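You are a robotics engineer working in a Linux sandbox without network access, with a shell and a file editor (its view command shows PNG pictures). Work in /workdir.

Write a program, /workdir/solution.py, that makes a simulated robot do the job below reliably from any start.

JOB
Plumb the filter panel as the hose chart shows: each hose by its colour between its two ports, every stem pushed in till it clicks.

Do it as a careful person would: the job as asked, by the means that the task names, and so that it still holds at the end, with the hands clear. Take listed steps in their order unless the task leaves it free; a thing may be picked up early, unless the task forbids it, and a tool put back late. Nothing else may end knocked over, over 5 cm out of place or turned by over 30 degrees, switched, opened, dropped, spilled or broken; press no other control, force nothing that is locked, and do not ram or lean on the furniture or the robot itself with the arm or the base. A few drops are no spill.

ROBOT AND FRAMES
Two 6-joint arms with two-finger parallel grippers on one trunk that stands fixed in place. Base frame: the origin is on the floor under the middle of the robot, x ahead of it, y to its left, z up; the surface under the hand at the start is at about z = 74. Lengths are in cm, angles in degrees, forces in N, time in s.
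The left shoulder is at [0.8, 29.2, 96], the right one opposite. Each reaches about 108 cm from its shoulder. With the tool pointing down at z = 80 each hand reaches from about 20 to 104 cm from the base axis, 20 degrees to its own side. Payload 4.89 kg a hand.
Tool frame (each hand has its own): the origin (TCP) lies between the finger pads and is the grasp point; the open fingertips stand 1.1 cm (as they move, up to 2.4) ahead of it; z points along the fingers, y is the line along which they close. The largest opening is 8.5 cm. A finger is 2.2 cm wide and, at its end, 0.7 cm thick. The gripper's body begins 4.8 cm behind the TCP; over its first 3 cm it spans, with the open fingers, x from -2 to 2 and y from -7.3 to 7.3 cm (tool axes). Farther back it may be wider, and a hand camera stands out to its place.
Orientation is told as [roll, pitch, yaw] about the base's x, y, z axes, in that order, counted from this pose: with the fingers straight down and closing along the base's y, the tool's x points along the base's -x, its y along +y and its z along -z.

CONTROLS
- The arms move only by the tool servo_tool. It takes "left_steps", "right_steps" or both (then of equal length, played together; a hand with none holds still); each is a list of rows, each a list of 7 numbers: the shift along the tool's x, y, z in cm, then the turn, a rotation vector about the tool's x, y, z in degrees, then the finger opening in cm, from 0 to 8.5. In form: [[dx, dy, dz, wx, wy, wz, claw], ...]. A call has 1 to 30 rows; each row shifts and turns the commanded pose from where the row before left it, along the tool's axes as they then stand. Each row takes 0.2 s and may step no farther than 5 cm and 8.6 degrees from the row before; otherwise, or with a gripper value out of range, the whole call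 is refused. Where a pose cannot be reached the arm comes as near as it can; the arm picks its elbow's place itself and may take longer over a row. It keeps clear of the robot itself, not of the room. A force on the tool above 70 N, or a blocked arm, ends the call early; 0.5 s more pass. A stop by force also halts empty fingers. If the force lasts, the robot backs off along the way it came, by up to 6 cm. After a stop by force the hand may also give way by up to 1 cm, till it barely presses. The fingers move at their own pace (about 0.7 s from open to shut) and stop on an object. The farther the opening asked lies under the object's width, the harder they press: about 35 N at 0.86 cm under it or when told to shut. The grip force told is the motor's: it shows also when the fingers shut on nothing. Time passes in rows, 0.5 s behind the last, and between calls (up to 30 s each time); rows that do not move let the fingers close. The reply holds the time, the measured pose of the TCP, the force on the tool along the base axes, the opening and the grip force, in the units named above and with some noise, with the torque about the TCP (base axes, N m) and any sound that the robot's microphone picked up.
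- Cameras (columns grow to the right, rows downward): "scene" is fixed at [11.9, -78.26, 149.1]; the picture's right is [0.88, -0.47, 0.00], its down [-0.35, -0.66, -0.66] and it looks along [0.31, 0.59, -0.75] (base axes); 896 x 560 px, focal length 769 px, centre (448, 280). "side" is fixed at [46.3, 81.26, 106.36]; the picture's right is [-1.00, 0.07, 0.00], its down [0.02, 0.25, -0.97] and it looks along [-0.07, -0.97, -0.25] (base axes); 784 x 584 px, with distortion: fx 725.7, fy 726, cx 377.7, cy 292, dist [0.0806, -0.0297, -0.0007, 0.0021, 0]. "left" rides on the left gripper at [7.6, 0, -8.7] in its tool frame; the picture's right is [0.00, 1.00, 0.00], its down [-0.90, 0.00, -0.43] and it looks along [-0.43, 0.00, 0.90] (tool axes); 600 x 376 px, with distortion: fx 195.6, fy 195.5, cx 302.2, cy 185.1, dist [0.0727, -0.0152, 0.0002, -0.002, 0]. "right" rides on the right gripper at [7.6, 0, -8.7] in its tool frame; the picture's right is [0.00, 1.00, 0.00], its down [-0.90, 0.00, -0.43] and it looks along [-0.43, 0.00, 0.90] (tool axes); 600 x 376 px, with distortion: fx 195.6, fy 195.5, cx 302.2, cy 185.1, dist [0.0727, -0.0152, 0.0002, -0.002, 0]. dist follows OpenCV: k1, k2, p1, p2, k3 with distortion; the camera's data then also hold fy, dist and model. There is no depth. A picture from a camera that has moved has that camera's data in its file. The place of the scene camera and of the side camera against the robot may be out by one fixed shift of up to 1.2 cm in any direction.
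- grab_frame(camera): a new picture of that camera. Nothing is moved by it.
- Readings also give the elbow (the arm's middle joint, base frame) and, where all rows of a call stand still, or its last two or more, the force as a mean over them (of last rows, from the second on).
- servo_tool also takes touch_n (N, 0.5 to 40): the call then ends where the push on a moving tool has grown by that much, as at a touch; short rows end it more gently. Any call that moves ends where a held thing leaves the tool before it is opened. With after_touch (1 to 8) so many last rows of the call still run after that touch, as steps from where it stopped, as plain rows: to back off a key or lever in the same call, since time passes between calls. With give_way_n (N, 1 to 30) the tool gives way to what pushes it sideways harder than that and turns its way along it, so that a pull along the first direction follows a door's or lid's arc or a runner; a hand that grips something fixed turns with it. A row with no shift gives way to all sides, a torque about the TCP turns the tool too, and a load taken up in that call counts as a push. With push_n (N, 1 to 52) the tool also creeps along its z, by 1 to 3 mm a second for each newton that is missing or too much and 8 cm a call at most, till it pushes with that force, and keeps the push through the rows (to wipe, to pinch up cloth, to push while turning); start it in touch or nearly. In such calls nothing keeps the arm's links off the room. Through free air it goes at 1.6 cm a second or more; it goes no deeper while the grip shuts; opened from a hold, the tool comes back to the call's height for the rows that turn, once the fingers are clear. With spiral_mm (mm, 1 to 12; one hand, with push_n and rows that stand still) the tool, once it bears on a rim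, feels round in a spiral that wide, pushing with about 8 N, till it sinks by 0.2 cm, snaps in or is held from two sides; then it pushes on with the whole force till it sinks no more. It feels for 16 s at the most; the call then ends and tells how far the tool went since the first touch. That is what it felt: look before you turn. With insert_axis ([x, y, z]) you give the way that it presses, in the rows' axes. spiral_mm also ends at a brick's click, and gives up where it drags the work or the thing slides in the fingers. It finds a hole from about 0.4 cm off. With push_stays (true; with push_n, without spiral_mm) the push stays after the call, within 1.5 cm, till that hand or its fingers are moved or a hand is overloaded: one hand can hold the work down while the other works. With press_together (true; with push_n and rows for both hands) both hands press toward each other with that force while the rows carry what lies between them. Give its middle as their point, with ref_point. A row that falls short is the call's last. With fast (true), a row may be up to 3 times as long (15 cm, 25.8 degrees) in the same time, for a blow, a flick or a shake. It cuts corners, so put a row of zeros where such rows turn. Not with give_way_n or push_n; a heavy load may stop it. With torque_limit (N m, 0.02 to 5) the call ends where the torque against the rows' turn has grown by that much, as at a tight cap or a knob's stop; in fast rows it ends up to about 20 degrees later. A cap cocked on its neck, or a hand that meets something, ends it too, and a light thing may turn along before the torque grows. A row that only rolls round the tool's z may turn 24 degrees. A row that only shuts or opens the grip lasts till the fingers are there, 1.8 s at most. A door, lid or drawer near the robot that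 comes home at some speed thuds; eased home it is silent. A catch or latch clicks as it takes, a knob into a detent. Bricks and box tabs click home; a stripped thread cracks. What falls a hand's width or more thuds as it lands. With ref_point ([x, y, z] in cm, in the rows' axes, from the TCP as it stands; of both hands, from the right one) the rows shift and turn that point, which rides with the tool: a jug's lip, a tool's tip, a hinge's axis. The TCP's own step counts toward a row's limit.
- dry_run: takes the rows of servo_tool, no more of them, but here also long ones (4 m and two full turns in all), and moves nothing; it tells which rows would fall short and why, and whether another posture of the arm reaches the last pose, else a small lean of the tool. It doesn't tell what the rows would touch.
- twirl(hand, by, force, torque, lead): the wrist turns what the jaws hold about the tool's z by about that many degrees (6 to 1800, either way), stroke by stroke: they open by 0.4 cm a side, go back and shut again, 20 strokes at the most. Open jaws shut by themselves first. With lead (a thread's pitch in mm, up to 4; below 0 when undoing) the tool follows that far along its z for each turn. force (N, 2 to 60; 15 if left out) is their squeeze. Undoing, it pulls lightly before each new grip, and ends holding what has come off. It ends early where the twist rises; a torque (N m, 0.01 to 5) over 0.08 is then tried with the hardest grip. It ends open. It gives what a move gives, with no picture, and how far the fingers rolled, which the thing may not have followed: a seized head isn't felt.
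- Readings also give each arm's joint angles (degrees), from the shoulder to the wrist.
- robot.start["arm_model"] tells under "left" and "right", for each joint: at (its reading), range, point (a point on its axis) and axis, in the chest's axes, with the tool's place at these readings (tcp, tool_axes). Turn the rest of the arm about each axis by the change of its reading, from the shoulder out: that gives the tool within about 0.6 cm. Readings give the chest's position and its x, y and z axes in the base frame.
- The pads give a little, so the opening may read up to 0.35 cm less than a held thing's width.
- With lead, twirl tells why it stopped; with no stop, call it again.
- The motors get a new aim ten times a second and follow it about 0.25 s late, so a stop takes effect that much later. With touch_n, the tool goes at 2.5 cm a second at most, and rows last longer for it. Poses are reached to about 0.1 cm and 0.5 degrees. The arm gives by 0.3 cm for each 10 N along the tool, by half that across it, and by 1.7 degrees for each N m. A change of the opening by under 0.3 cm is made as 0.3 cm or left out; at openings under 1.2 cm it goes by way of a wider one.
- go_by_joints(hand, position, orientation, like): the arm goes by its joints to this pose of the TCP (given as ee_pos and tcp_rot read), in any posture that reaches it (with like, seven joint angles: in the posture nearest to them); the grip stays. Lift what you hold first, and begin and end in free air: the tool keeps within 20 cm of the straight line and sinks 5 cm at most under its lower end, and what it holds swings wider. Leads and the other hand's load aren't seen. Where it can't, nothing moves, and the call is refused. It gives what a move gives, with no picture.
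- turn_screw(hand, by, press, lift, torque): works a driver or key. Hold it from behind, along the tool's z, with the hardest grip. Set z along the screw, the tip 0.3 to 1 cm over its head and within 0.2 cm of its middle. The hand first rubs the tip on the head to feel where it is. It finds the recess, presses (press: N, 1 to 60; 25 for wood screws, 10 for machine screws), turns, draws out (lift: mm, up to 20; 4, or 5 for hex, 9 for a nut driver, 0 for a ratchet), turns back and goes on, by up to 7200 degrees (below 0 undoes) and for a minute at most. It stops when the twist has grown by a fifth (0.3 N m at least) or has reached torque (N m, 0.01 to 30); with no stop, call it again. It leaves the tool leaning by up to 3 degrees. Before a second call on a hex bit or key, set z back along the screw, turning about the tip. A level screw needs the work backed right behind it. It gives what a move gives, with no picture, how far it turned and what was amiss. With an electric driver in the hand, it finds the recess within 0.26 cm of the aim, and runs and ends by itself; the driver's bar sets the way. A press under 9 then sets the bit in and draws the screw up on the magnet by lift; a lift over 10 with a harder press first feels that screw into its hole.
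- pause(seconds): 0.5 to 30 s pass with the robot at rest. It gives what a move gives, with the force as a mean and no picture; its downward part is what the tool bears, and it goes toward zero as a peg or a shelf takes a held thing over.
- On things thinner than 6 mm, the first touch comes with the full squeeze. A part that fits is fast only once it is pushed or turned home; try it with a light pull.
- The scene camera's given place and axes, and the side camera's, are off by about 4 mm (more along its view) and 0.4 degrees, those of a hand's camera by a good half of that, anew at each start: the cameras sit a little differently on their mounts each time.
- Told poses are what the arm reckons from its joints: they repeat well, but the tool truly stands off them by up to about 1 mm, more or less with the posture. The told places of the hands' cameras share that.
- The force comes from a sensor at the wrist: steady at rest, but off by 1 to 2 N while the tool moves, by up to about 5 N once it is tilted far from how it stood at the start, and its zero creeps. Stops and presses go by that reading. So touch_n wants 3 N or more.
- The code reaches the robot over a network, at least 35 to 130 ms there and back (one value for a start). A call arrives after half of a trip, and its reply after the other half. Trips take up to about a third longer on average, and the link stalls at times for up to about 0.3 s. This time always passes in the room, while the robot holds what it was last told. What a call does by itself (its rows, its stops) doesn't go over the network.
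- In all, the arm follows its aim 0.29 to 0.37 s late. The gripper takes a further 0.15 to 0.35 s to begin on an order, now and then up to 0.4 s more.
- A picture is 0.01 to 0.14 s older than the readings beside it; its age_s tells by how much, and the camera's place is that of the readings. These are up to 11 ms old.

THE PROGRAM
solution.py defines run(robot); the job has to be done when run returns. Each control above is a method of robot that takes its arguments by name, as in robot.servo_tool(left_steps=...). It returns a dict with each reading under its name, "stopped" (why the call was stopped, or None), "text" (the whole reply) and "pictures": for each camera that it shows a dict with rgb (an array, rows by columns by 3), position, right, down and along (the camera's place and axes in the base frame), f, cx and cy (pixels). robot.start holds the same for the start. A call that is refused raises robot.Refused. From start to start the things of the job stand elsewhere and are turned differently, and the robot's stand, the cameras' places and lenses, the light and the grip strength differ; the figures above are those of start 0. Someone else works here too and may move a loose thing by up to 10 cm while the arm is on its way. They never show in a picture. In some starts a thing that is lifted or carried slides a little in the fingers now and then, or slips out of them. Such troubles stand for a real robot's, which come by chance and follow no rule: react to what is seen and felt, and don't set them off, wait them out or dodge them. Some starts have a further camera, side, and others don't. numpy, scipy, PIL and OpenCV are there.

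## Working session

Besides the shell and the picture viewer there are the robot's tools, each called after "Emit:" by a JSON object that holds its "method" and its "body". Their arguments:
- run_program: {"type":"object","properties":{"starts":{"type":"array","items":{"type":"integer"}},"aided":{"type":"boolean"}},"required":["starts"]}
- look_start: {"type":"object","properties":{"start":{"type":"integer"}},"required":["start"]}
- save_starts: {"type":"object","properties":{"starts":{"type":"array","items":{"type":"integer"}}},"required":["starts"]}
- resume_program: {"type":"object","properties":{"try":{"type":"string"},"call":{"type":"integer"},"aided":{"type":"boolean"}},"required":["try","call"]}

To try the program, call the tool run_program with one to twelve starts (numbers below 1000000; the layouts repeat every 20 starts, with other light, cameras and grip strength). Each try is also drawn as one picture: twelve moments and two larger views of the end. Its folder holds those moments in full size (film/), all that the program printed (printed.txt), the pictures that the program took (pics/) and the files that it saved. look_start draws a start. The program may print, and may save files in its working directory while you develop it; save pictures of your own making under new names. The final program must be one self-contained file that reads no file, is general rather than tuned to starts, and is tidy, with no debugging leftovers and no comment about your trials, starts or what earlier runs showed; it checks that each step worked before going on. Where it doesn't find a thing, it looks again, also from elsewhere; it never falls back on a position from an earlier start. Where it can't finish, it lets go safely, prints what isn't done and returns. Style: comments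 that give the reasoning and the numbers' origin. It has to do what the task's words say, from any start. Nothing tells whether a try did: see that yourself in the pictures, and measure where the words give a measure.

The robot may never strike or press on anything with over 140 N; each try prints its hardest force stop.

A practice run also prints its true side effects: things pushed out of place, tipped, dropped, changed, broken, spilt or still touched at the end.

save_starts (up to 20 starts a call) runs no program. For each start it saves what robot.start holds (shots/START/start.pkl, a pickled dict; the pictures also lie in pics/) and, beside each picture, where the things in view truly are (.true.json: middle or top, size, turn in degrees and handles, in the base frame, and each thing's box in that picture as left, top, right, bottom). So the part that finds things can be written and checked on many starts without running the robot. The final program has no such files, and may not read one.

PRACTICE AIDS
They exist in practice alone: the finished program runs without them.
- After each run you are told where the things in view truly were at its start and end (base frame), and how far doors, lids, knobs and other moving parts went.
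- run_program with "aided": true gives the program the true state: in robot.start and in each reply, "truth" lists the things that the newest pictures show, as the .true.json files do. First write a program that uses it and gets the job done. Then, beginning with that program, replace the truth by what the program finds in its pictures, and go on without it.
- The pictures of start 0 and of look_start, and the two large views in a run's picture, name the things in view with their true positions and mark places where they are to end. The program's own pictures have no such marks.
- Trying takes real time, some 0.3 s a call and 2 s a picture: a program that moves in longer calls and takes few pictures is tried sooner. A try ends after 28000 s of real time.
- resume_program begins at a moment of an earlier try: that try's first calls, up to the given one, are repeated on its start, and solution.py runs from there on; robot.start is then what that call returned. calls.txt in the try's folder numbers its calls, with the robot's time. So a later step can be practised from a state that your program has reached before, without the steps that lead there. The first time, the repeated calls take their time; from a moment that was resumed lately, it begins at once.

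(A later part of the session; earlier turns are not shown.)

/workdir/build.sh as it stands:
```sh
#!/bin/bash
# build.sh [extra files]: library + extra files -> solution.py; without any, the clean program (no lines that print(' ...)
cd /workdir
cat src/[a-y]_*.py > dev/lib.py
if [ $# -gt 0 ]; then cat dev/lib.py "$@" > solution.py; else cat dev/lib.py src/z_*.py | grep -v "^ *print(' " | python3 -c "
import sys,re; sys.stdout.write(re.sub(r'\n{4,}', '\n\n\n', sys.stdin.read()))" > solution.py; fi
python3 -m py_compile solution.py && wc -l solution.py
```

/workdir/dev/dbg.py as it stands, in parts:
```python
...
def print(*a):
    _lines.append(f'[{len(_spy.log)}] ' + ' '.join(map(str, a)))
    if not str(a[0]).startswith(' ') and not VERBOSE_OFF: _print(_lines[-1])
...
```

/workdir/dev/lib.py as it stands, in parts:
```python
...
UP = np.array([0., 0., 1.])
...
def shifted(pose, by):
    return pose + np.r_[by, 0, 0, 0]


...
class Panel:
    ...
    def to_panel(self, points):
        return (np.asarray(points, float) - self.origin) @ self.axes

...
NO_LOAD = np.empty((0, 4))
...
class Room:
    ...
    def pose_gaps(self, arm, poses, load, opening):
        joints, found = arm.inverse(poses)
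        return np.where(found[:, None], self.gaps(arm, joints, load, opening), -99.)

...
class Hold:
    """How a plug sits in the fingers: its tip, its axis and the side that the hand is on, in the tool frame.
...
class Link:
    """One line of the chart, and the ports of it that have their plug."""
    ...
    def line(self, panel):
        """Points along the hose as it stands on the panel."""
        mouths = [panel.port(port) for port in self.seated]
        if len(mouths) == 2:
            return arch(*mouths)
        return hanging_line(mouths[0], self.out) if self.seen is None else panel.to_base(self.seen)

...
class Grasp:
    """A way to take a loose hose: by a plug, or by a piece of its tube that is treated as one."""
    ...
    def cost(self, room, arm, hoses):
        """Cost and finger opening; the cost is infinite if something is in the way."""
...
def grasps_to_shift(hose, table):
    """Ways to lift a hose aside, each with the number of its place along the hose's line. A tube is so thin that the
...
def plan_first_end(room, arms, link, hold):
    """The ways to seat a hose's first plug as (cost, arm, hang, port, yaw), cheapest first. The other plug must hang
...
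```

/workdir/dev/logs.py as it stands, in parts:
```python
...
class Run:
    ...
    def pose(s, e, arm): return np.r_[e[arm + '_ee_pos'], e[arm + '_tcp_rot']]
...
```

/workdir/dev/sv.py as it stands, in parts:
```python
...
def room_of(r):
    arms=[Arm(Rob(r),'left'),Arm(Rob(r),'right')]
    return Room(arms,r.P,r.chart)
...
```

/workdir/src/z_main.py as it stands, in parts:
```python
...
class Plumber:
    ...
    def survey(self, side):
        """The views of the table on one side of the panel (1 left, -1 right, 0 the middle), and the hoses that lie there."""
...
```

View /workdir/v/c.png

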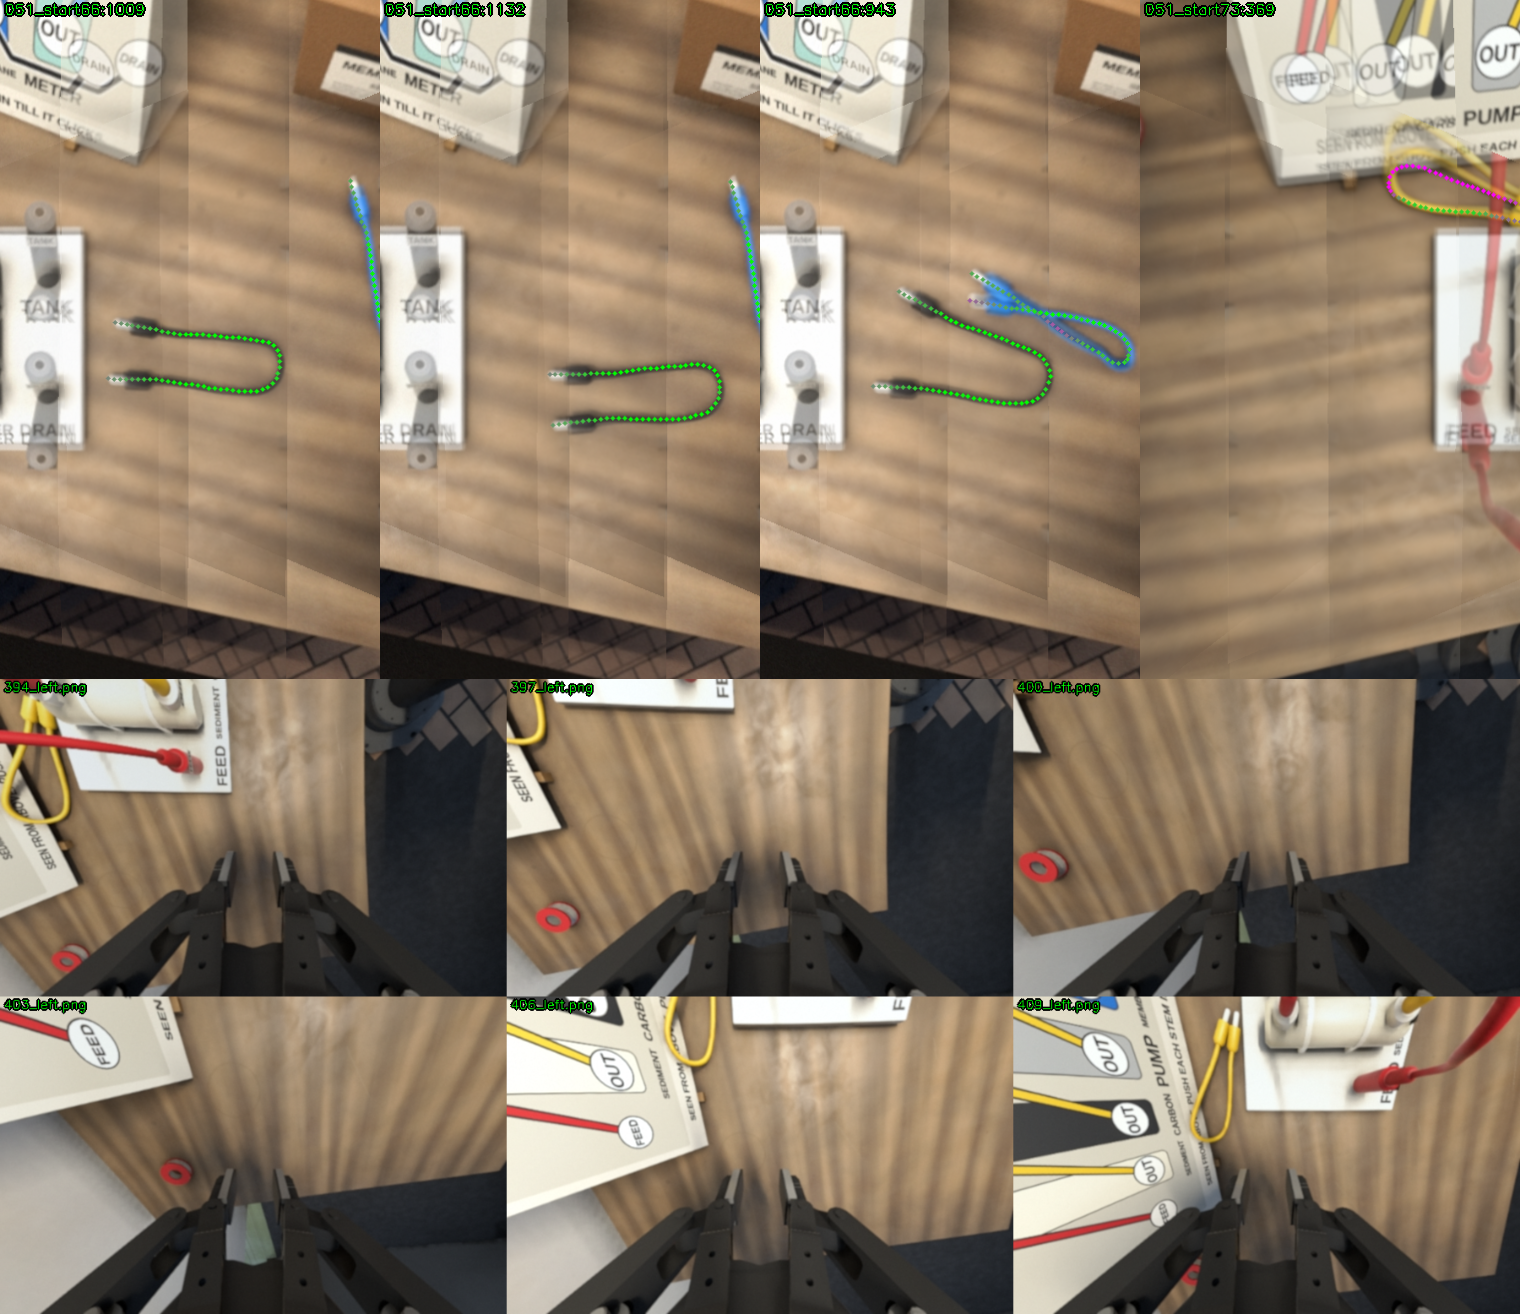

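```bash
cd /workdir; ./build.sh src/z_main.py dev/dbg.py dev/faults.py >/dev/null; cd dev; cat > t58.py <<'E'
from logs import *
from sv import *
LINKS=[('red','FEED','SEDIMENT IN'),('yellow','SEDIMENT OUT','CARBON IN'),('yellow','CARBON OUT','PUMP IN'),('yellow','PUMP OUT','MEMBRANE IN'),('blue','PURE','METER IN'),('blue','METER OUT','TANK'),('black','WASTE','DRAIN')]
def state(name,n,done):
    r=Run(name); es,V,H,sd=survey(r,n); room=room_of(r); L=[Link(*l) for l in LINKS]
    for i in done: L[i].seated=list(L[i].ports); room.standing[L[i]]=r.P.to_panel(L[i].line(r.P))
    return r,room,L,H
if __name__=='__main__':
    r,room,L,H=state('051_start66',1009,range(5)); link=L[6]; hose=H[0]
    for hold in (Hold(),Hold(45),Hold(57)):
        print([(round(c),a.name,h,p,round(y)) for c,a,h,p,y in plan_first_end(room,room.arms,link,hold)][:6])
        for plug,hang in zip(hose.plugs,np.sign(hose.turning)*np.array([1,-1])):
            g=Grasp(hose,plug,hold); arm=room.arms[1]; gaps=room.pose_gaps(arm,[shifted(g.pose,z*UP) for z in (0,5,9)],NO_LOAD,3.)
            print(' ',hold.slant,hang,r.P.to_panel(plug.middle).round(1),g.cost(room,arm,H),gaps.min(1),gaps.argmin(1),gaps.shape)
    r,room,L,H=state('051_start73',369,range(3)); hose=H[0]; arm=room.arms[0]
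    for n,g in grasps_to_shift(hose,r.P.table):
        gaps=room.pose_gaps(arm,[shifted(g.pose,z*UP) for z in (0,5,9)],NO_LOAD,2.2)
        if gaps.min()>-2.5: print(n,g.hold.slant,r.P.to_panel(g.plug.middle).round(1),g.pose[3:].round(),g.cost(room,arm,H)[0],gaps.min(1),gaps.argmin(1))
E
python3 t58.py
```

```text
[(32, 'left', -1, 'WASTE', 12), (37, 'left', -1, 'WASTE', -18)]
  33.0 -1.0 [  1.3 -26.6  -6.5] (np.float64(10.250620103893217), np.float64(3.0)) [0.27 4.67 4.67] [17 41 41] (3, 42)
  33.0 1.0 [ -4.  -26.   -6.5] (np.float64(10.258038736993374), np.float64(3.0)) [0.27 4.65 4.65] [17 41 41] (3, 42)
[]
  45 -1.0 [  1.3 -26.6  -6.5] (np.float64(8.439191365919644), np.float64(3.0)) [0.31 5.29 7.67] [17 17 37] (3, 42)
  45 1.0 [ -4.  -26.   -6.5] (np.float64(8.682151901530847), np.float64(3.0)) [0.29 5.29 7.09] [17 17 37] (3, 42)
[]
  57 -1.0 [  1.3 -26.6  -6.5] (np.float64(8.479495097865913), np.float64(3.0)) [0.3  5.29 7.19] [17 17 37] (3, 42)
  57 1.0 [ -4.  -26.   -6.5] (np.float64(8.566516590652718), np.float64(3.0)) [0.3  5.29 6.35] [17 17 37] (3, 42)
33 65 [16.7 25.9 -5.3] [  0.  25. 158.] inf [-0.21  1.59  1.59] [20 40 40]
```

```bash
cd /workdir && ls && ls src dev v | head -150 && wc -l src/*.py && cat build.sh
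```

```text
__pycache__
build.sh
dev
pics
rb.sh
runs
shots
solution.py
src
start0
v
dev:
base0.py
cal0.npy
collect.py
collect2.py
data.py
dbg.py
e1.py
e2.py
e3.py
e4.py
e5.py
e6.py
e7.py
ed.py
ends.py
faults.py
lib.py
logs.py
main_norun.py
mont.py
pan0.py
res.py
seats.py
story.sh
sv.py
t1.py
t10.py
t11.py
t12.py
t13.py
t14.py
t15.py
t16.py
t17.py
t18.py
t19.py
t2.py
t20.py
t21.py
t22.py
t23.py
t24.py
t25.py
t26.py
t27.py
t28.py
t29.py
t3.py
t30.py
t31.py
t32.py
t33.py
t34.py
t35.py
t36.py
t37.py
t38.py
t39.py
t4.py
t40.py
t41.py
t42.py
t43.py
t44.py
t45.py
t5.py
t50.py
t51.py
t52.py
t53.py
t54.py
t55.py
t56.py
t57.py
t58.py
t6.py
t7.py
t8.py
t9.py
vis0.py
x1.py
x2.py

src:
a_head.py
b_view.py
c_arm.py
d_panel.py
e_chart.py
f_room.py
g_plugs.py
h_hoses.py
i_plans.py
z_main.py

v:
a.png
b.png
c.png
m0.png
m1.png
m2.png
m3.png
m4.png
sol_032.py
sol_036.py
sol_042.py
sol_048.py
sol_049.py
z_main_032.py
z_main_034.py
   129 src/a_head.py
    78 src/b_view.py
   138 src/c_arm.py
   114 src/d_panel.py
    64 src/e_chart.py
   139 src/f_room.py
   126 src/g_plugs.py
   150 src/h_hoses.py
   315 src/i_plans.py
   525 src/z_main.py
  1778 total
#!/bin/bash
# build.sh [extra files]: library + extra files -> solution.py; without any, the clean program (no lines that print(' ...)
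cd /workdir
cat src/[a-y]_*.py > dev/lib.py
if [ $# -gt 0 ]; then cat dev/lib.py "$@" > solution.py; else cat dev/lib.py src/z_*.py | grep -v "^ *print(' " | python3 -c "
import sys,re; sys.stdout.write(re.sub(r'\n{4,}', '\n\n\n', sys.stdin.read()))" > solution.py; fi
python3 -m py_compile solution.py && wc -l solution.py
```

```bash
cd /workdir && cat src/a_head.py src/b_view.py src/c_arm.py
```

```text
"""Plumb the filter panel as its hose chart shows.

Each hose is a springy U with a plug at both ends. One plug is taken off the table and clicked into its port. The
other one then hangs beside it; it is found by the hand camera, taken, and clicked into the second port.
Lengths are in cm, angles in degrees, forces in N, all in the robot's base frame unless a comment says otherwise.
"""
from contextlib import suppress
from dataclasses import dataclass, field, replace
from itertools import combinations, product

import cv2
import numpy as np
from scipy.optimize import least_squares
from scipy.sparse.csgraph import dijkstra
from scipy.spatial import cKDTree
from scipy.spatial.transform import Rotation

# ---------------------------------------------------------------------------------------------------- the equipment
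# Panel frame: origin between the pump's ports at the height of the port tops, x toward the chart, y to the left.
# The sizes of the panel and the hoses are measured in calibrated hand-camera pictures.
PORTS = {'FEED': (-5.6, 18), 'SEDIMENT IN': (5.6, 12), 'SEDIMENT OUT': (-5.6, 12), 'CARBON IN': (5.6, 6),
         'CARBON OUT': (-5.6, 6), 'PUMP IN': (5.6, 0), 'PUMP OUT': (-5.6, 0), 'MEMBRANE IN': (5.6, -6),
         'PURE': (0, -6), 'WASTE': (-5.6, -6), 'METER IN': (5.6, -12), 'METER OUT': (-5.6, -12),
         'TANK': (5.6, -18), 'DRAIN': (-5.6, -18)}
PORT_GRID = np.array([(x, y, 0) for x, y in PORTS.values()], float)
DARK_PORTS = ('TANK', 'DRAIN')          # their tops are dark grey, so shade or glare can hide their bores
PORT_HEIGHT = 7.2                       # port tops above the table
POST_RADIUS = 1.25                      # of the post round each port
CARTRIDGES = [(12, -3.9, 2.1), (6, -3.9, 2.1), (0, -3.9, 2.3), (-6, -3.9, 2.1), (-12, -4.6, 1.4)]       # y, z, radius
PLATE = (10.5, 21.6, 1.0)               # half depth, half width and thickness of the base plate
STOCK_CORNER = (24, -70, -9), (60, -33, 4.5)    # room for the carton behind, from the panel's origin along the base's axes
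NOMINAL_TABLE = 74.0                    # from the robot's description; the panel's measured height replaces it

BODY_RADIUS, BODY_LENGTH = 0.7, 2.6     # a plug's coloured body
STEM_RADIUS, STEM_LENGTH = 0.32, 1.6    # its white stem, which goes into the port up to the body
PLUG_LENGTH = BODY_LENGTH + STEM_LENGTH
CATCH = 1.05                            # so far it slides in freely; the rest takes a push
TUBE_RADIUS, TUBE_LENGTH = 0.3, 28.8
COLOURS = ('red', 'yellow', 'blue', 'black')

UP = np.array([0., 0., 1.])


class Trouble(Exception):
    """A step did not work out; the text says how."""


# ---------------------------------------------------------------------------------------------------------- geometry
FINGERS_DOWN = np.diag([-1., 1., -1.])


def unit(v):
    v = np.asarray(v, float)
    return v / np.maximum(np.linalg.norm(v, axis=-1, keepdims=True), 1e-12)


def heading(degrees):
    """The level unit vector (or vectors) with this azimuth."""
    a = np.radians(degrees)
    return np.stack([np.cos(a), np.sin(a), np.zeros_like(a)], -1)


def azimuth(v):
    v = np.asarray(v)
    return np.degrees(np.arctan2(v[..., 1], v[..., 0]))


def wrapped(degrees):
    return (np.asarray(degrees) + 180) % 360 - 180


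def angle_between(a, b):
    return np.degrees(np.arccos(np.clip(np.sum(unit(a) * unit(b), -1), -1, 1)))


def about_z(degrees):
    return Rotation.from_euler('z', degrees, degrees=True).as_matrix()


def tool_axes(angles):
    """Roll, pitch and yaw as the robot tells them -> matrix whose columns are the tool's axes."""
    return Rotation.from_euler('xyz', angles, degrees=True).as_matrix() @ FINGERS_DOWN


def tool_angles(axes):
    return Rotation.from_matrix(axes @ FINGERS_DOWN).as_euler('xyz', degrees=True)


def pose_with(point, at, angles):
    """The pose (x, y, z, roll, pitch, yaw) in which this point of the tool frame lies at the given place."""
    return np.r_[at - tool_axes(angles) @ point, angles]


def point_of(pose, point):
    return pose[:3] + np.asarray(point) @ tool_axes(pose[3:]).T


def shifted(pose, by):
    return pose + np.r_[by, 0, 0, 0]


def segment_distance(points, a, b):
    along = np.clip((points - a) @ (b - a) / np.sum((b - a) ** 2), 0, 1)
    return np.linalg.norm(points - a - along[..., None] * (b - a), axis=-1)


def box_distance(points, low, high):
    gap = np.maximum(np.asarray(low) - points, points - np.asarray(high))
    return np.linalg.norm(np.maximum(gap, 0), axis=-1) + np.minimum(gap.max(-1), 0)


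def first_in_cell(coordinates, count):
    """Marks the first few rows that fall into each unit cell."""
    cells = np.round(coordinates) @ 257. ** np.arange(coordinates.shape[1])
    order = np.argsort(cells, kind='stable')
    marks = np.zeros(len(cells), bool)
    marks[order] = np.arange(len(cells)) - np.searchsorted(cells[order], cells[order]) < count
    return marks


def climb(score, spreads, rounds):
    """The offsets that maximise score(offsets, round), by cross-entropy search from zero with the given spreads."""
    random = np.random.default_rng(0)
    mean, spread = np.zeros(len(spreads)), np.diag(np.square(spreads))
    for number in range(rounds):
        guesses = random.multivariate_normal(mean, spread, 220)
        best = guesses[np.argsort(score(guesses, number))[-30:]]
        mean, spread = best.mean(0), 0.25 * spread + np.cov(best.T)
    return mean

# ----------------------------------------------------------------------------------------------------------- cameras
CAMERA = np.array([7.6, 0., -8.7])      # the hand camera's place in the tool frame
FINGER_ROW = 210                        # the fingers never reach above this row of its picture
PALM_ROW = 335                          # between them it sees down to this one


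class View:
    """One picture with its camera. mount corrects the told place: a shift and a turn in the camera's own axes."""

    def __init__(self, picture, mount, last_row=FINGER_ROW):
        self.picture, self.rgb, self.last_row = picture, picture['rgb'], last_row
        u, _, vt = np.linalg.svd(np.array([picture['right'], picture['down'], picture['along']], float))
        self.centre = np.array(picture['position'], float) + mount[:3] @ u @ vt
        self.axes = Rotation.from_rotvec(mount[3:]).as_matrix() @ u @ vt
        self.focal = np.array([picture['f'], picture.get('fy', picture['f'])], float)
        self.middle = np.array([picture['cx'], picture['cy']], float)
        self.distortion = np.array(picture.get('dist', np.zeros(5)), float)
        self.maps = {}

    def tint(self, colour):
        """How strongly each pixel shows the colour, scaled so that a hose or stem stands about 1 above the table.

        The hues are differences of channels over the brightest one, which neither shade nor exposure changes much."""
        if colour not in self.maps:
            r, g, b = self.rgb.astype(np.float32).transpose(2, 0, 1)
            top = np.maximum(np.maximum(r, g), b) + 25
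            self.maps[colour] = {
                'red': lambda: np.clip((r - g - np.abs(g - b)) / top / 0.5, 0, 1.2),
                'yellow': lambda: np.clip((np.minimum(r, g) - b - np.abs(r - g) / 2) / top / 0.35, 0.1, 1.3),
                'blue': lambda: np.clip((b - r) / top / 0.6, -0.25, 1.2),
                'black': lambda: -np.log(top) / 0.75,
                'white': lambda: np.log(np.minimum(np.minimum(r, g), b) + 25) / 0.7}[colour]()
        return self.maps[colour]

    def streaks(self, colour):
        """The tint above that of the surroundings, for things up to about 3 cm wide."""
        if ('streaks', colour) not in self.maps:
            tint = cv2.GaussianBlur(self.tint(colour), (0, 0), 0.7)
            self.maps['streaks', colour] = cv2.morphologyEx(tint, cv2.MORPH_TOPHAT, np.ones((19, 19)))
        return self.maps['streaks', colour]

    def shows(self, points):
        """Whether the points lie in the picture, above the fingers."""
        column, row = np.moveaxis(self.pixel(points), -1, 0)
        return (column > 5) & (column < self.rgb.shape[1] - 6) & (row > 5) & (row < self.last_row)

    def pixel(self, points):
        """Column and row of each point. What lies far outside the view is held at the picture's outskirts."""
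        q = (np.asarray(points, float) - self.centre) @ self.axes.T
        depth = np.maximum(q[..., 2], 1e-3)
        x, y = np.clip(q[..., 0] / depth, -1.8, 1.8), np.clip(q[..., 1] / depth, -1.2, 1.2)
        k1, k2, p1, p2, k3 = self.distortion
        r2 = x * x + y * y
        gain = 1 + r2 * (k1 + r2 * (k2 + r2 * k3))
        return np.stack([x * gain + 2 * p1 * x * y + p2 * (r2 + 2 * x * x),
                         y * gain + 2 * p2 * x * y + p1 * (r2 + 2 * y * y)], -1) * self.focal + self.middle

    def sample(self, image, points):
        """The image's values where the points appear."""
        pixels = self.pixel(points).astype(np.float32)
        flat = np.pad(pixels.reshape(-1, 2), ((0, -pixels[..., 0].size % 1024), (0, 0))).reshape(-1, 1024, 2)
        values = cv2.remap(image, flat, None, cv2.INTER_LINEAR, borderMode=cv2.BORDER_REPLICATE)
        return values.reshape(-1, *image.shape[2:])[:pixels[..., 0].size].reshape(pixels.shape[:-1] + image.shape[2:])


def level_grid(middle, half, step):
    """Points on the level plane through middle; the first index runs along x, the second along y."""
    x, y = (np.arange(-round(h / step), round(h / step) + 1) * step for h in half)
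    return np.stack(np.broadcast_arrays(x[:, None], y[None, :], 0.), -1) + middle


def camera_pose(target, distance, pitch, yaw):
    """The hand pose that shows the target from this distance, 18 degrees above the picture's middle.

    That is the middle of the part of the picture that the fingers leave free."""
    return pose_with(CAMERA + distance * np.array([-0.13, 0., 0.99]), target, [0., pitch, yaw])



# -------------------------------------------------------------------------------------------------------------- arms
GIVE = np.array([0.025, 0.025, 0.042])  # cm per N along the tool's axes, measured while pushing a plug


class Arm:
    """One arm with its gripper and camera. A pose is x, y, z, roll, pitch, yaw of the tool."""

    def __init__(self, robot, name):
        self.robot, self.name = robot, name
        self.side = 1 if name == 'left' else -1
        self.rest = np.array([42, 58 * self.side, 112, 0, 0, 0.])   # out of the other arm's way and out of its pictures
        self.mount = np.zeros(6)
        self.reading = robot.start
        self.opening = min(8.5, float(self.read('grip_width')))
        self.sounds = ''
        model, chest = robot.start['arm_model'][name], np.array(robot.start['chest axes'], float)
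        used = [i for i, axis in enumerate(model['axis']) if np.any(axis)]
        self.joint_axes = unit(np.array(model['axis'])[used] @ chest)
        self.joint_points = np.array(model['point'])[used] @ chest + robot.start['chest position']
        self.model_joints = np.array(model['at'])[used]
        self.model_pose = self.pose
        # The joints stop about 5 degrees inside their ranges. The hand would meet the shoulder if the upper arm leant
        # back further, and the arm keeps its posture only if elbow and wrist stay clear of their straight positions.
        self.limits = np.array(model['range'], float)[used] + [7, -7]
        self.limits[1:3, 0], self.limits[4] = (-40, 20), (16, 164)
        tcp, _, points, _ = self.forward(self.inverse(self.rest)[0])
        base, shoulder, elbow, wrist = points[0, :4]
        self.resting_links = [(shoulder, elbow + shoulder - base), (elbow, wrist), (wrist, tcp[0])]

    def read(self, what):
        return np.array(self.reading[f'{self.name}_{what}'], float)

    @property
    def pose(self):
        return np.r_[self.read('ee_pos'), self.read('tcp_rot')]

    def distance(self, pose):
        return np.linalg.norm(self.pose[:3] - pose[:3])

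    # ---- kinematics
    def forward(self, joints):
        """For each row of joint angles: TCP, tool axes, and a point on each joint's axis with that axis."""
        turn, shift = np.tile(np.eye(3), (len(joints), 1, 1)), np.zeros((len(joints), 3))
        points, axes = [], []
        for point, axis, angle in zip(self.joint_points, self.joint_axes, np.radians(joints - self.model_joints).T):
            points.append(turn @ point + shift)
            axes.append(turn @ axis)
            step = Rotation.from_rotvec(axes[-1] * angle[:, None]).as_matrix()
            turn, shift = step @ turn, np.einsum('nij,nj->ni', step, shift - points[-1]) + points[-1]
        return (turn @ self.model_pose[:3] + shift, turn @ tool_axes(self.model_pose[3:]),
                np.stack(points, 1), np.stack(axes, 1))

    def inverse(self, poses):
        """Joint angles for each pose in the arm's usual posture, and whether they were found (damped Newton)."""
        poses = np.atleast_2d(poses)
        goal_axes = tool_axes(poses[:, 3:])
        joints = np.tile(self.model_joints, (len(poses), 1))
        base = self.joint_points[0]
        swing = wrapped(azimuth(poses[:, :3] - 24 * goal_axes[:, :, 2] - base) - azimuth(self.model_pose[:3] - base))
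        joints[:, 0] -= self.side * swing
        joints[:, 5] += self.side * (poses[:, 5] - self.model_pose[5] - swing)
        for _ in range(14):
            tcp, axes, points, lines = self.forward(joints)
            error = np.c_[poses[:, :3] - tcp, 30 * Rotation.from_matrix(goal_axes @ axes.transpose(0, 2, 1)).as_rotvec()]
            if np.abs(error).max() < 0.02:
                break
            jacobian = np.concatenate([np.cross(lines, tcp[:, None] - points), 30 * lines], 2)
            step = np.linalg.solve(jacobian @ jacobian.transpose(0, 2, 1) + np.eye(6), jacobian @ error[..., None])
            joints += np.degrees(step[..., 0] / np.maximum(1, np.abs(step).max(1) / 0.4))
        joints[:, 5] = wrapped(joints[:, 5])
        return joints, np.abs(error).max(1) < 0.1

    # ---- motion
    def servo(self, rows, **options):
        try:
            self.reading = self.robot.servo_tool(**self.steps(rows), **options)
        except self.robot.Refused as refusal:
            raise Trouble(f'the robot refused a move: {refusal}')
        self.sounds += f" {self.reading.get('heard') or ''}"
        return self.reading['stopped']

    def steps(self, rows):
        return {f'{self.name}_steps': [[float(value) for value in row] + [float(self.opening)] for row in rows]}

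    def rows(self, path):
        """The rows that lead from the present pose through a path of poses."""
        poses = np.vstack([self.pose, path])
        axes = tool_axes(poses[:, 3:])
        shifts = np.einsum('nji,nj->ni', axes[:-1], np.diff(poses[:, :3], axis=0))
        return np.c_[shifts, Rotation.from_matrix(axes[:-1].transpose(0, 2, 1) @ axes[1:]).as_rotvec(degrees=True)]

    def gets_through(self, path):
        """Whether the robot's own check, which knows its body, passes a path."""
        rows = self.rows(path[np.unique(np.linspace(0, len(path) - 1, 30).round().astype(int))])
        try:
            return 'fall short' not in self.robot.dry_run(**self.steps(rows))['text']
        except self.robot.Refused:
            return False

    def follow(self, path, **options):
        """Play a path of poses, one for each row. Returns why the robot stopped early, or None."""
        for first in range(0, len(path), 30):
            rows = self.rows(path[first:first + 30])
            rows[:, :3] /= np.maximum(1, np.linalg.norm(rows[:, :3], axis=1, keepdims=True) / 4.95)     # the limits of a row
            rows[:, 3:] /= np.maximum(1, np.linalg.norm(rows[:, 3:], axis=1, keepdims=True) / 8.55)
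            if stopped := self.servo(rows, **options):
                return stopped
        return None

    def move(self, *poses, pivot=np.zeros(3), step=2., **options):
        """Go through the poses, with the pivot (a point of the tool frame) on straight lines."""
        path = []
        for a, b in zip([self.pose, *poses], poses):
            turn = wrapped(b[3:] - a[3:])
            swept = np.linalg.norm(turn) + 0.5 * abs(turn[0])
            start, end = point_of(a, pivot), point_of(b, pivot)
            length = np.linalg.norm(end - start) + np.radians(swept) * np.linalg.norm(pivot)
            count = int(np.ceil(max(length / step, swept / 7.5, 1)))
            angles = np.linspace(a[3:], a[3:] + turn, count + 1)[1:]
            path.append(np.c_[np.linspace(start, end, count + 1)[1:] - tool_axes(angles) @ pivot, angles])
        return self.follow(np.vstack(path), **options)

    def lean(self, force):
        """Shift the aim by as much as the arm gives under this force (base axes) on the tool. Returns that shift."""
        axes = tool_axes(self.pose[3:])
        self.servo([np.r_[-GIVE * (force @ axes), 0, 0, 0]])
        return axes @ (-GIVE * (force @ axes))

    def grip(self, opening):
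        """Set the fingers and return the width that they come to."""
        self.opening = opening
        self.servo([np.zeros(6)])
        return float(self.read('grip_width'))

    def look(self, last_row=FINGER_ROW):
        return View(self.robot.grab_frame(camera=self.name)['pictures'][self.name], self.mount, last_row)
```

```bash
cd /workdir && cat src/i_plans.py
```

```text
# ----------------------------------------------------------------------------------------------------------- planning
OPEN = 3.0                              # leaves 0.8 cm on each side of a plug, and passes the other plug 4 cm away
NARROW = 2.0                            # leaves 0.7 cm on each side of a tube
PAD_WIDTH = 2.2
LAYING_ROOM = (-9, 23.5), (21, 53)      # the table beside the panel, in the panel frame with y outward
PAD_CORNER = np.array([-1.1, 0., 2.4])  # the corner of the closed finger pads that is farthest from the camera
# A hose with one plug upright, measured in pictures: (outward, upward) from that plug's shoulder to the other's tip.
HANGING = np.array([(0, 1.3), (0, 2.6), (0.1, 4), (0.2, 5.4), (0.4, 6.8), (0.6, 8.2), (0.9, 9.6), (1.2, 11), (1.6, 12.3),
                    (2.3, 13.5), (3.4, 14.2), (4.7, 14), (5.7, 13.1), (6.2, 11.8), (6.3, 10.4), (6, 9), (5.6, 7.6), (5.2, 6.2),
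                    (4.7, 4.8), (4.2, 3.4), (3.7, 2), (3.3, 0.7), (3.1, -0.3), (2.9, -1.35), (2.7, -2.4), (2.5, -3.4)])
OWN_LEG = 10                            # so many of these points lie above the upright plug
# Where to feel for a bore: along and across the hand's heading, likeliest first. Its chamfer takes a tip from 0.13 cm
# off. The aim is less sure along the heading, which is the camera's line of sight.
TAPS = sorted([(0.19 * (i + j % 2 / 2), 0.165 * j) for i in range(-3, 4) for j in range(-2, 3)],
              key=lambda tap: np.hypot(tap[0] / 1.8, tap[1]))[:23]


class Hold:
    """How a plug sits in the fingers: its tip, its axis and the side that the hand is on, in the tool frame.

    The fingers lie at a slant to the plug, so that the tube passes the gripper's body. The pads reach depth past the
    plug's axis; 0.55 cm just clears the table. They leave so much of its length free, which clears the port."""

    def __init__(self, slant=33., depth=0.55, free=2.):
        self.slant, self.depth, self.free = slant, depth, free
        sine, cosine = np.sin(np.radians(slant)), np.cos(np.radians(slant))
        self.axis, self.side = np.array([sine, 0., cosine]), np.array([cosine, 0., -sine])
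        self.tip = PAD_CORNER + (free + PAD_WIDTH * sine) * self.axis + depth * self.side

    def corrected(self, tip, slant):
        """The hold with the plug's tip at this point of the tool frame, and the plug pivoted to this slant."""
        hold = Hold(slant)
        hold.tip = tip
        return hold

    def pose(self, tip, axis, side):
        """The hand's pose with the plug's tip and axis as given and the hand toward that side of it."""
        across = unit(np.cross(axis, side))
        angles = tool_angles(np.c_[axis, np.cross(across, axis), across] @ [self.axis, self.side, np.cross(self.axis, self.side)])
        return pose_with(self.tip, tip, angles)

    def upright(self, tip, yaw):
        """The pose with the plug pointing down. The hand then leans toward the azimuth yaw + 180."""
        return self.pose(tip, -UP, -heading(yaw))

    def load(self, hang):
        """The hose as spheres, with its other plug toward the tool's +y (hang 1) or -y (hang -1)."""
        line = self.tip - (HANGING[:, 1:] + STEM_LENGTH) * self.axis + HANGING[:, :1] * [0, hang, 0]
        return np.c_[line, np.where(np.abs(HANGING[:, 1]) < 2, BODY_RADIUS, TUBE_RADIUS) + 0.3]


# For a hanging plug: no table is in the pads' way, but its tube bulges toward the wrist, which needs 3 degrees more.
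DEEP_HOLD = Hold(36., depth=1.1, free=2.2)
PUSHING_HOLD = Hold(depth=1.65, free=PLUG_LENGTH + 0.1)     # round the tube, with the pads' corners on the plug's back


def hanging_line(anchor, out):
    return anchor + HANGING[:, :1] * out + HANGING[:, 1:] * UP


def hanging_plug(colour, line):
    root, _, middle, _, tip = line[-5:]
    return Plug(colour, middle, tip - root)


class Link:
    """One line of the chart, and the ports of it that have their plug."""

    def __init__(self, colour, *ports):
        self.colour, self.ports, self.seated = colour, ports, []
        self.out = heading(0.)          # the side to which the hose's free end is meant to hang
        self.seen = None                # the line of the hose in the panel frame, if that end hangs otherwise
        self.failures = self.shifts = 0
        self.attempts = []              # the hand's poses for the grasps that were begun
        self.random = np.random.default_rng(0)

    def __str__(self):
        return f'{self.colour} hose {self.ports[0]} - {self.ports[1]}'

    def other(self, port):
        return self.ports[self.ports[0] == port]

    def line(self, panel):
        """Points along the hose as it stands on the panel."""
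        mouths = [panel.port(port) for port in self.seated]
        if len(mouths) == 2:
            return arch(*mouths)
        return hanging_line(mouths[0], self.out) if self.seen is None else panel.to_base(self.seen)

    def whim(self, poses):
        """Costs that keep a failed grasp from being repeated: one for each earlier attempt within about 1 cm and
        10 degrees of a pose, and a random one that grows with the failures."""
        repeats = sum(np.linalg.norm(wrapped(poses - pose) / np.repeat([1, 10], 3), axis=-1) < 1.2 for pose in self.attempts)
        return 15 * repeats + 8 * self.failures * self.random.random(poses.shape[:-1])


class Grasp:
    """A way to take a loose hose: by a plug, or by a piece of its tube that is treated as one."""

    def __init__(self, hose, plug, hold):
        self.hose, self.plug, self.hold = hose, plug, hold
        self.radius = BODY_RADIUS if plug in hose.plugs else TUBE_RADIUS
        self.pose = hold.pose(plug.tip, plug.axis, UP)

    def cost(self, room, arm, hoses):
        """Cost and finger opening; the cost is infinite if something is in the way."""
        points, radii = np.vstack([hose.line for hose in hoses]), np.concatenate([hose.radii for hose in hoses])
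        own = np.concatenate([np.full(len(hose.line), hose is self.hose) for hose in hoses])
        others = ~own | (segment_distance(points, self.plug.tip, self.plug.root - 3 * self.plug.axis) > 0.8)
        for opening in 2 * self.radius + np.array([1.6, 0.8]):
            spheres = np.vstack([gripper_spheres(width) for width in np.linspace(2 * self.radius, opening, 3)])
            gaps = np.linalg.norm(point_of(self.pose, spheres[:, :3])[:, None] - points[others], axis=-1) - spheres[:, 3:] - radii[others]
            if (gap := gaps.min(initial=1)) > 0.15:
                crowding = room.crowding(arm, [shifted(self.pose, rise * UP) for rise in (0, 5, 9)], opening=opening).sum()
                far_side = arm.side * room.panel.to_panel(self.plug.middle)[1] < 0
                return crowding + 10 * (2.6 + 2 * self.radius - opening - gap) + 5 * far_side, opening
        return np.inf, OPEN

    def load(self):
        return np.c_[(self.hose.line - self.pose[:3]) @ tool_axes(self.pose[3:]), self.hose.radii + 0.3][::2]

    def upending(self, room, arm):
        """The poses, as far as there is room, that stand the hose on its open end, so that what hangs on it slides off."""
        across, poses = np.cross(UP, self.hose.forward), []
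        for angle in (20, 40, 60, 75):
            turn = Rotation.from_rotvec(across * angle, degrees=True).as_matrix()
            poses.append(np.r_[self.hose.mouth + turn @ (self.pose[:3] - self.hose.mouth) + (1 + angle / 30) * UP,
                               tool_angles(turn @ tool_axes(self.pose[3:]))])
        return poses[:np.cumprod(room.clearance(arm, poses, opening=2 * self.radius) > 0.5).sum()]


def grasps_to_shift(hose, table):
    """Ways to lift a hose aside, each with the number of its place along the hose's line. A tube is so thin that the
    fingertips have to touch the table to get round it."""
    for number, plug in zip((5, len(hose.line) - 6), hose.plugs):
        for slant in (33, 55, 75, 90):
            yield number, Grasp(hose, plug, Hold(slant))
    for number in range(12, len(hose.tube) + 4, 3):
        point, axis = hose.line[number], unit((hose.line[number + 1] - hose.line[number - 1]) * [1, 1, 0])
        point = np.r_[point[:2], max(point[2] - 0.25, table + TUBE_RADIUS)]
        for way, slant in product((axis, -axis), (90, 65)):
            yield number, Grasp(hose, Plug(hose.colour, point + way, way), Hold(slant, TUBE_RADIUS + 0.05))


def plan_shift(room, arms, link, hoses):
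    """The arm, grasp, opening and upending poses with which to lay a hose aside so that one for the link comes free.

    A hose that lies across the held leg would be caught on the hand; one across the other leg slides off."""
    wanted = [hose for hose in hoses if hose.colour == link.colour]
    near = cKDTree(np.vstack([hose.line for hose in wanted]))
    options = []
    for hose in [hose for hose in hoses if near.query(hose.line)[0].min() < 2]:
        burden = hose.burden(hoses)
        crossed = burden.max() > 0.1
        for number, grasp in grasps_to_shift(hose, room.panel.table):
            caught = burden[min(number, BEND - 3):max(number, BEND + 3) + 1].max()
            # On a tube the hold is less sure than on a plug, the more so at a slant or above the table.
            unsure = 0 if grasp.plug in hose.plugs else 5 + 0.2 * (90 - grasp.hold.slant) + 3 * (grasp.plug.middle[2] - room.panel.table)
            for arm in arms:
                cost, opening = grasp.cost(room, arm, hoses)
                if cost < np.inf:
                    poses = grasp.upending(room, arm) if crossed else []
                    cost = (0.2 * cost + 20 * caught + 8 * burden.max() - 2 * len(poses) + 8 * crossed + 6 * (hose not in wanted)
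                            + unsure + 3 * (len(hose.plugs) < 2) + link.whim(grasp.pose))
                    options.append((cost, arm, grasp, opening, poses))
    if not options:
        raise Trouble('no hose can be got hold of')
    return min(options, key=lambda option: option[0])[1:]


def plan_spreading(room, arms, hose):
    """The arm and pose that put shut fingers on the table between a hose's legs, as near to the plugs as they fit in."""
    gaps = (hose.tube[::-1] - hose.tube)[:HALF_STEPS - 4]
    number = 1 + np.flatnonzero(np.r_[True, np.linalg.norm(gaps[1:-1, :2], axis=1) < 2.6])[-1]
    spot = np.r_[hose.tube[number, :2] + gaps[number, :2] / 2, room.panel.table]
    poses = [pose_with(PAD_CORNER * UP, spot, [0, 0, wrapped(azimuth(gaps[number]) + turn)]) for turn in (90, -90)]
    options = [(room.crowding(arm, [pose], opening=OPEN)[0], arm, pose) for arm in arms for pose in poses]
    cost, arm, pose = min(options, key=lambda option: option[0])
    return (arm, pose) if cost < np.inf else None


def plan_laying(room, arm, grasp, hoses):
    """Hand poses that lay the held hose beside the panel, best first: clear of the others, and easy to take again."""
    hose, plug, panel = grasp.hose, grasp.plug, room.panel
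    others = cKDTree(np.vstack([other.line[:, :2] for other in hoses if other is not hose] + [np.zeros(2)]))
    middle = (hose.mouth + hose.line[BEND]) / 2

    def laid(hold, plug, radius, turn, spot):
        axis, centre = unit(turn @ plug.axis * [1, 1, 0]), turn @ (plug.middle - middle) + spot
        return hold.pose(np.r_[centre[:2], panel.table + radius + 0.1] + axis * PLUG_LENGTH / 2, axis, UP)

    options = []
    for x, y, aside in product(np.arange(-5, 18, 2.), (33, 39, 45), (-70, -35, 0, 35, 70)):
        spot = panel.to_base([x, y * arm.side, 0])
        turn = about_z(panel.yaw - 90 * arm.side + aside - azimuth(hose.forward))
        line = (hose.line - middle) @ turn.T * [1, 1, 0] + np.r_[spot[:2], panel.table + 3]
        if box_distance(panel.to_panel(line)[:, :2] * [1, arm.side], *LAYING_ROOM).max() < 0 and room.distance(line).min() > 2.5:
            cost = 3 * max(5 - others.query(line[:, :2])[0].min(), 0) ** 2 + (aside / 35) ** 2
            options.append((cost, laid(grasp.hold, plug, grasp.radius, turn, spot), laid(Hold(), hose.plugs[0], BODY_RADIUS, turn, spot)))
    if not options:
        return [grasp.pose]
    costs, poses, retakes = map(np.array, zip(*options))
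    costs += 0.3 * room.crowding(arm, poses, opening=OPEN) + 0.3 * np.minimum(room.crowding(arm, retakes, opening=OPEN), 200)
    return [poses[i] for i in np.argsort(costs)[:4] if costs[i] < np.inf] + [grasp.pose]


def way_off(pose, hold):
    """The poses through which the open hand leaves a seated plug: up its tube, then away from it."""
    side = tool_axes(pose[3:]) @ hold.side
    return [shifted(pose, 2 * UP + 0.5 * side), shifted(pose, 4 * UP + 4.5 * side)]


def seat_costs(room, arm, hold, port, yaws):
    """For each yaw, how crowded the hand is as it seats a plug in the port and leaves it."""
    poses = [hold.upright(room.panel.port(port) - UP * STEM_LENGTH, yaw) for yaw in yaws]
    return room.crowding(arm, [[pose, way_off(pose, hold)[1]][k] for pose in poses for k in (0, 1)], opening=OPEN).reshape(-1, 2) @ [1, 0.3]


def before_grasp(grasp, distance):
    """The pose from which the fingers slide along their length round a plug."""
    return shifted(grasp, -distance * tool_axes(grasp[3:])[:, 2])


def brushing(poses, line, opening=OPEN):
    """For each pose, a cost that grows as the open gripper comes within 1 cm of a hose's line, and then pushes it away."""
    spheres = gripper_spheres(opening)
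    gaps = cKDTree(line).query([point_of(pose, spheres[:, :3]) for pose in poses])[0] - spheres[:, 3]
    return 15 * np.maximum(1 - gaps.min(1), 0) ** 2


def plan_second_end(room, arm, link, plug, port, line):
    """How to bring the plug that hangs from this port, on a hose with this line, to the link's other one: cost, grasp and carrying poses.

    The plug is taken from outside and swung round the seated one, and the hand turns along to spare the hose a twist."""
    anchor, goal = room.panel.port(port), room.panel.port(link.other(port))
    hold, out, onward, asides = DEEP_HOLD, plug.tip - anchor, goal - anchor, np.arange(-105, 106, 15)
    room = room.including(link, hanging_line(anchor, 0 * UP)[:OWN_LEG])
    grasps = np.array([hold.pose(plug.tip, plug.axis, heading(azimuth(out) + aside)) for aside in asides])
    poses = [before_grasp(grasp, distance) for grasp in grasps for distance in (0, 2, 6)]
    grasp_costs = room.crowding(arm, poses, opening=OPEN) + brushing(poses, line[np.linalg.norm(line - plug.body, axis=1) > 4])
    grasp_costs = grasp_costs.reshape(-1, 3) @ [1, 0.5, 0.5] + (asides / 37) ** 2 + link.whim(grasps)
    yaws = np.arange(-180., 180, 15)
    seating = seat_costs(room, arm, hold, link.other(port), yaws)
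    options = []
    for i in np.argsort(grasp_costs)[:3]:
        for swing in (azimuth(onward) - azimuth(out)) % 360 + np.array([0, -360]):
            twists = wrapped(yaws - grasps[i, 5] - 0.65 * swing)
            costs = grasp_costs[i] + seating + (twists / 30) ** 2 + (swing / 90) ** 2
            for j in [j for j in np.argsort(costs)[:2] if costs[j] < np.inf]:
                reach = np.linspace(np.linalg.norm(out[:2]) + 1, np.linalg.norm(onward), 9) + 2 * np.sin(np.linspace(0, np.pi, 9))
                tips = anchor + reach[:, None] * heading(azimuth(out) + np.linspace(0, swing, 9)) + np.linspace(2.5, 4, 9)[:, None] * UP
                turns = np.linspace(0, 0.65 * swing + twists[j], 9)
                options.append((costs[j], grasps[i], [hold.upright(tip, yaw) for tip, yaw in zip(tips, grasps[i, 5] + turns)]))
    if not options:
        return np.inf, None, None
    poses = np.vstack([[grasp, *carry] for _, grasp, carry in options])
    carrying = room.crowding(arm, poses, hold.load(0)[:4], 2 * BODY_RADIUS).reshape(-1, 10)[:, 1:].mean(1)
    carrying[np.abs(np.diff(arm.inverse(poses)[0][:, 5].reshape(-1, 10))).max(1) > 180] = np.inf        # through the wrist's stop
    return min([(cost + extra, grasp, carry) for (cost, grasp, carry), extra in zip(options, carrying)], key=lambda plan: plan[0])


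def plan_rehanging(room, arm, link, plug):
    """Cost and poses to take a hose's free leg by its tube, lift its plug over the posts and let it down on the planned side."""
    anchor, tube = room.panel.port(link.seated[0]), link.line(room.panel)[::-1]
    lift = UP * np.clip(anchor[2] + 0.8 - plug.tip[2], 1, 5)
    way = (anchor + 6.5 * link.out - plug.middle) * [1, 1, 0]
    costs, plans = [], []
    for number, slant in product(range(3, 19, 3), (33, 60, 90, 120)):
        axis = unit(tube[number - 2] - tube[number + 2])
        sides = Rotation.from_rotvec(np.outer(np.arange(0, 360, 20), axis), degrees=True).apply(unit(np.cross(axis, UP + link.out)))
        for side in sides:
            grasp = Hold(slant, 1.1).pose(tube[number] + 3 * axis, axis, side)
            carry = [shifted(grasp, by) for by in (lift, lift + way / 2, lift + way, UP + way)]
            plans.append([before_grasp(grasp, 5), grasp, *carry, before_grasp(carry[-1], 5)])
            costs.append(brushing(plans[-1][:2], tube[np.linalg.norm(tube - tube[number], axis=1) > 3], NARROW).sum() + number / 2)
    crowding = room.including(link, tube[-HALF_STEPS // 2:]).crowding(arm, np.vstack(plans), opening=NARROW)
    costs = costs + crowding.reshape(len(plans), -1).sum(1) + link.whim(np.array(plans)[:, 1])
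    return costs.min(), plans[costs.argmin()]


def plan_first_end(room, arms, link, hold):
    """The ways to seat a hose's first plug as (cost, arm, hang, port, yaw), cheapest first. The other plug must hang
    freely, and one of the arms must be able to take it from there to its port."""
    ways = []
    yaws = room.panel.yaw + np.arange(-150., 151, 15)
    for port in link.ports:
        anchor = room.panel.port(port)
        poses = [hold.upright(anchor + UP * rise, yaw) for yaw in yaws for rise in (-STEM_LENGTH, 3, 8)]
        leaving = {arm: 0.3 * seat_costs(room, arm, hold, port, yaws) for arm in arms}
        for hang in (1, -1):
            costs = {arm: room.crowding(arm, poses, hold.load(hang), OPEN).reshape(-1, 3).sum(1) + leaving[arm] for arm in arms}
            for i in [i for i in np.argsort(np.min(list(costs.values()), 0))[:6] if any(costs[arm][i] < np.inf for arm in arms)]:
                line = hanging_line(anchor, heading(yaws[i] + 90 * hang))
                second = min(plan_second_end(room, arm, link, hanging_plug(link.colour, line), port, line)[0] for arm in arms)
                ways += [(costs[arm][i] + second, arm, hang, port, yaws[i]) for arm in arms]
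    return sorted([way for way in ways if way[0] < np.inf], key=lambda way: way[0])


def plan_views(room, arm, link, port, target, count, distance=22):
    """Poses that show a plug at or beside a port from well different sides, with nothing before it and little right
    behind it."""
    yaws = np.arange(-180., 180, 15)
    poses = np.array([camera_pose(target, distance + more, pitch, yaw) for yaw in yaws for pitch in (-28, -40, -52) for more in (0, 6)])
    rays = unit(target - np.array([point_of(pose, CAMERA) for pose in poses]))
    without = room.including(link, hanging_line(room.panel.port(port), 0 * UP)[:OWN_LEG])
    before, behind = (without.distance(target + rays[:, None] * steps[:, None]).min(1) for steps in (np.arange(-16., -1), np.arange(1., 4.5, 0.7)))
    costs = (room.crowding(arm, poses) + 10 * np.maximum(1.5 - before, 0) ** 2 + 2 * np.maximum(1 - behind, 0) ** 2
             + np.tile([0, 1], len(poses) // 2) + ((arm.inverse(poses)[0][:, 5] - arm.read('joint angles')[-1]) / 150) ** 2 + 9 * (room.clearance(arm, poses) < 1.5))
    for _ in range(count):
        best = costs.argmin()
        if costs[best] < np.inf:
            yield poses[best]
        costs += (np.maximum(75 - angle_between(rays, rays[best]), 0) / 20) ** 2
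```

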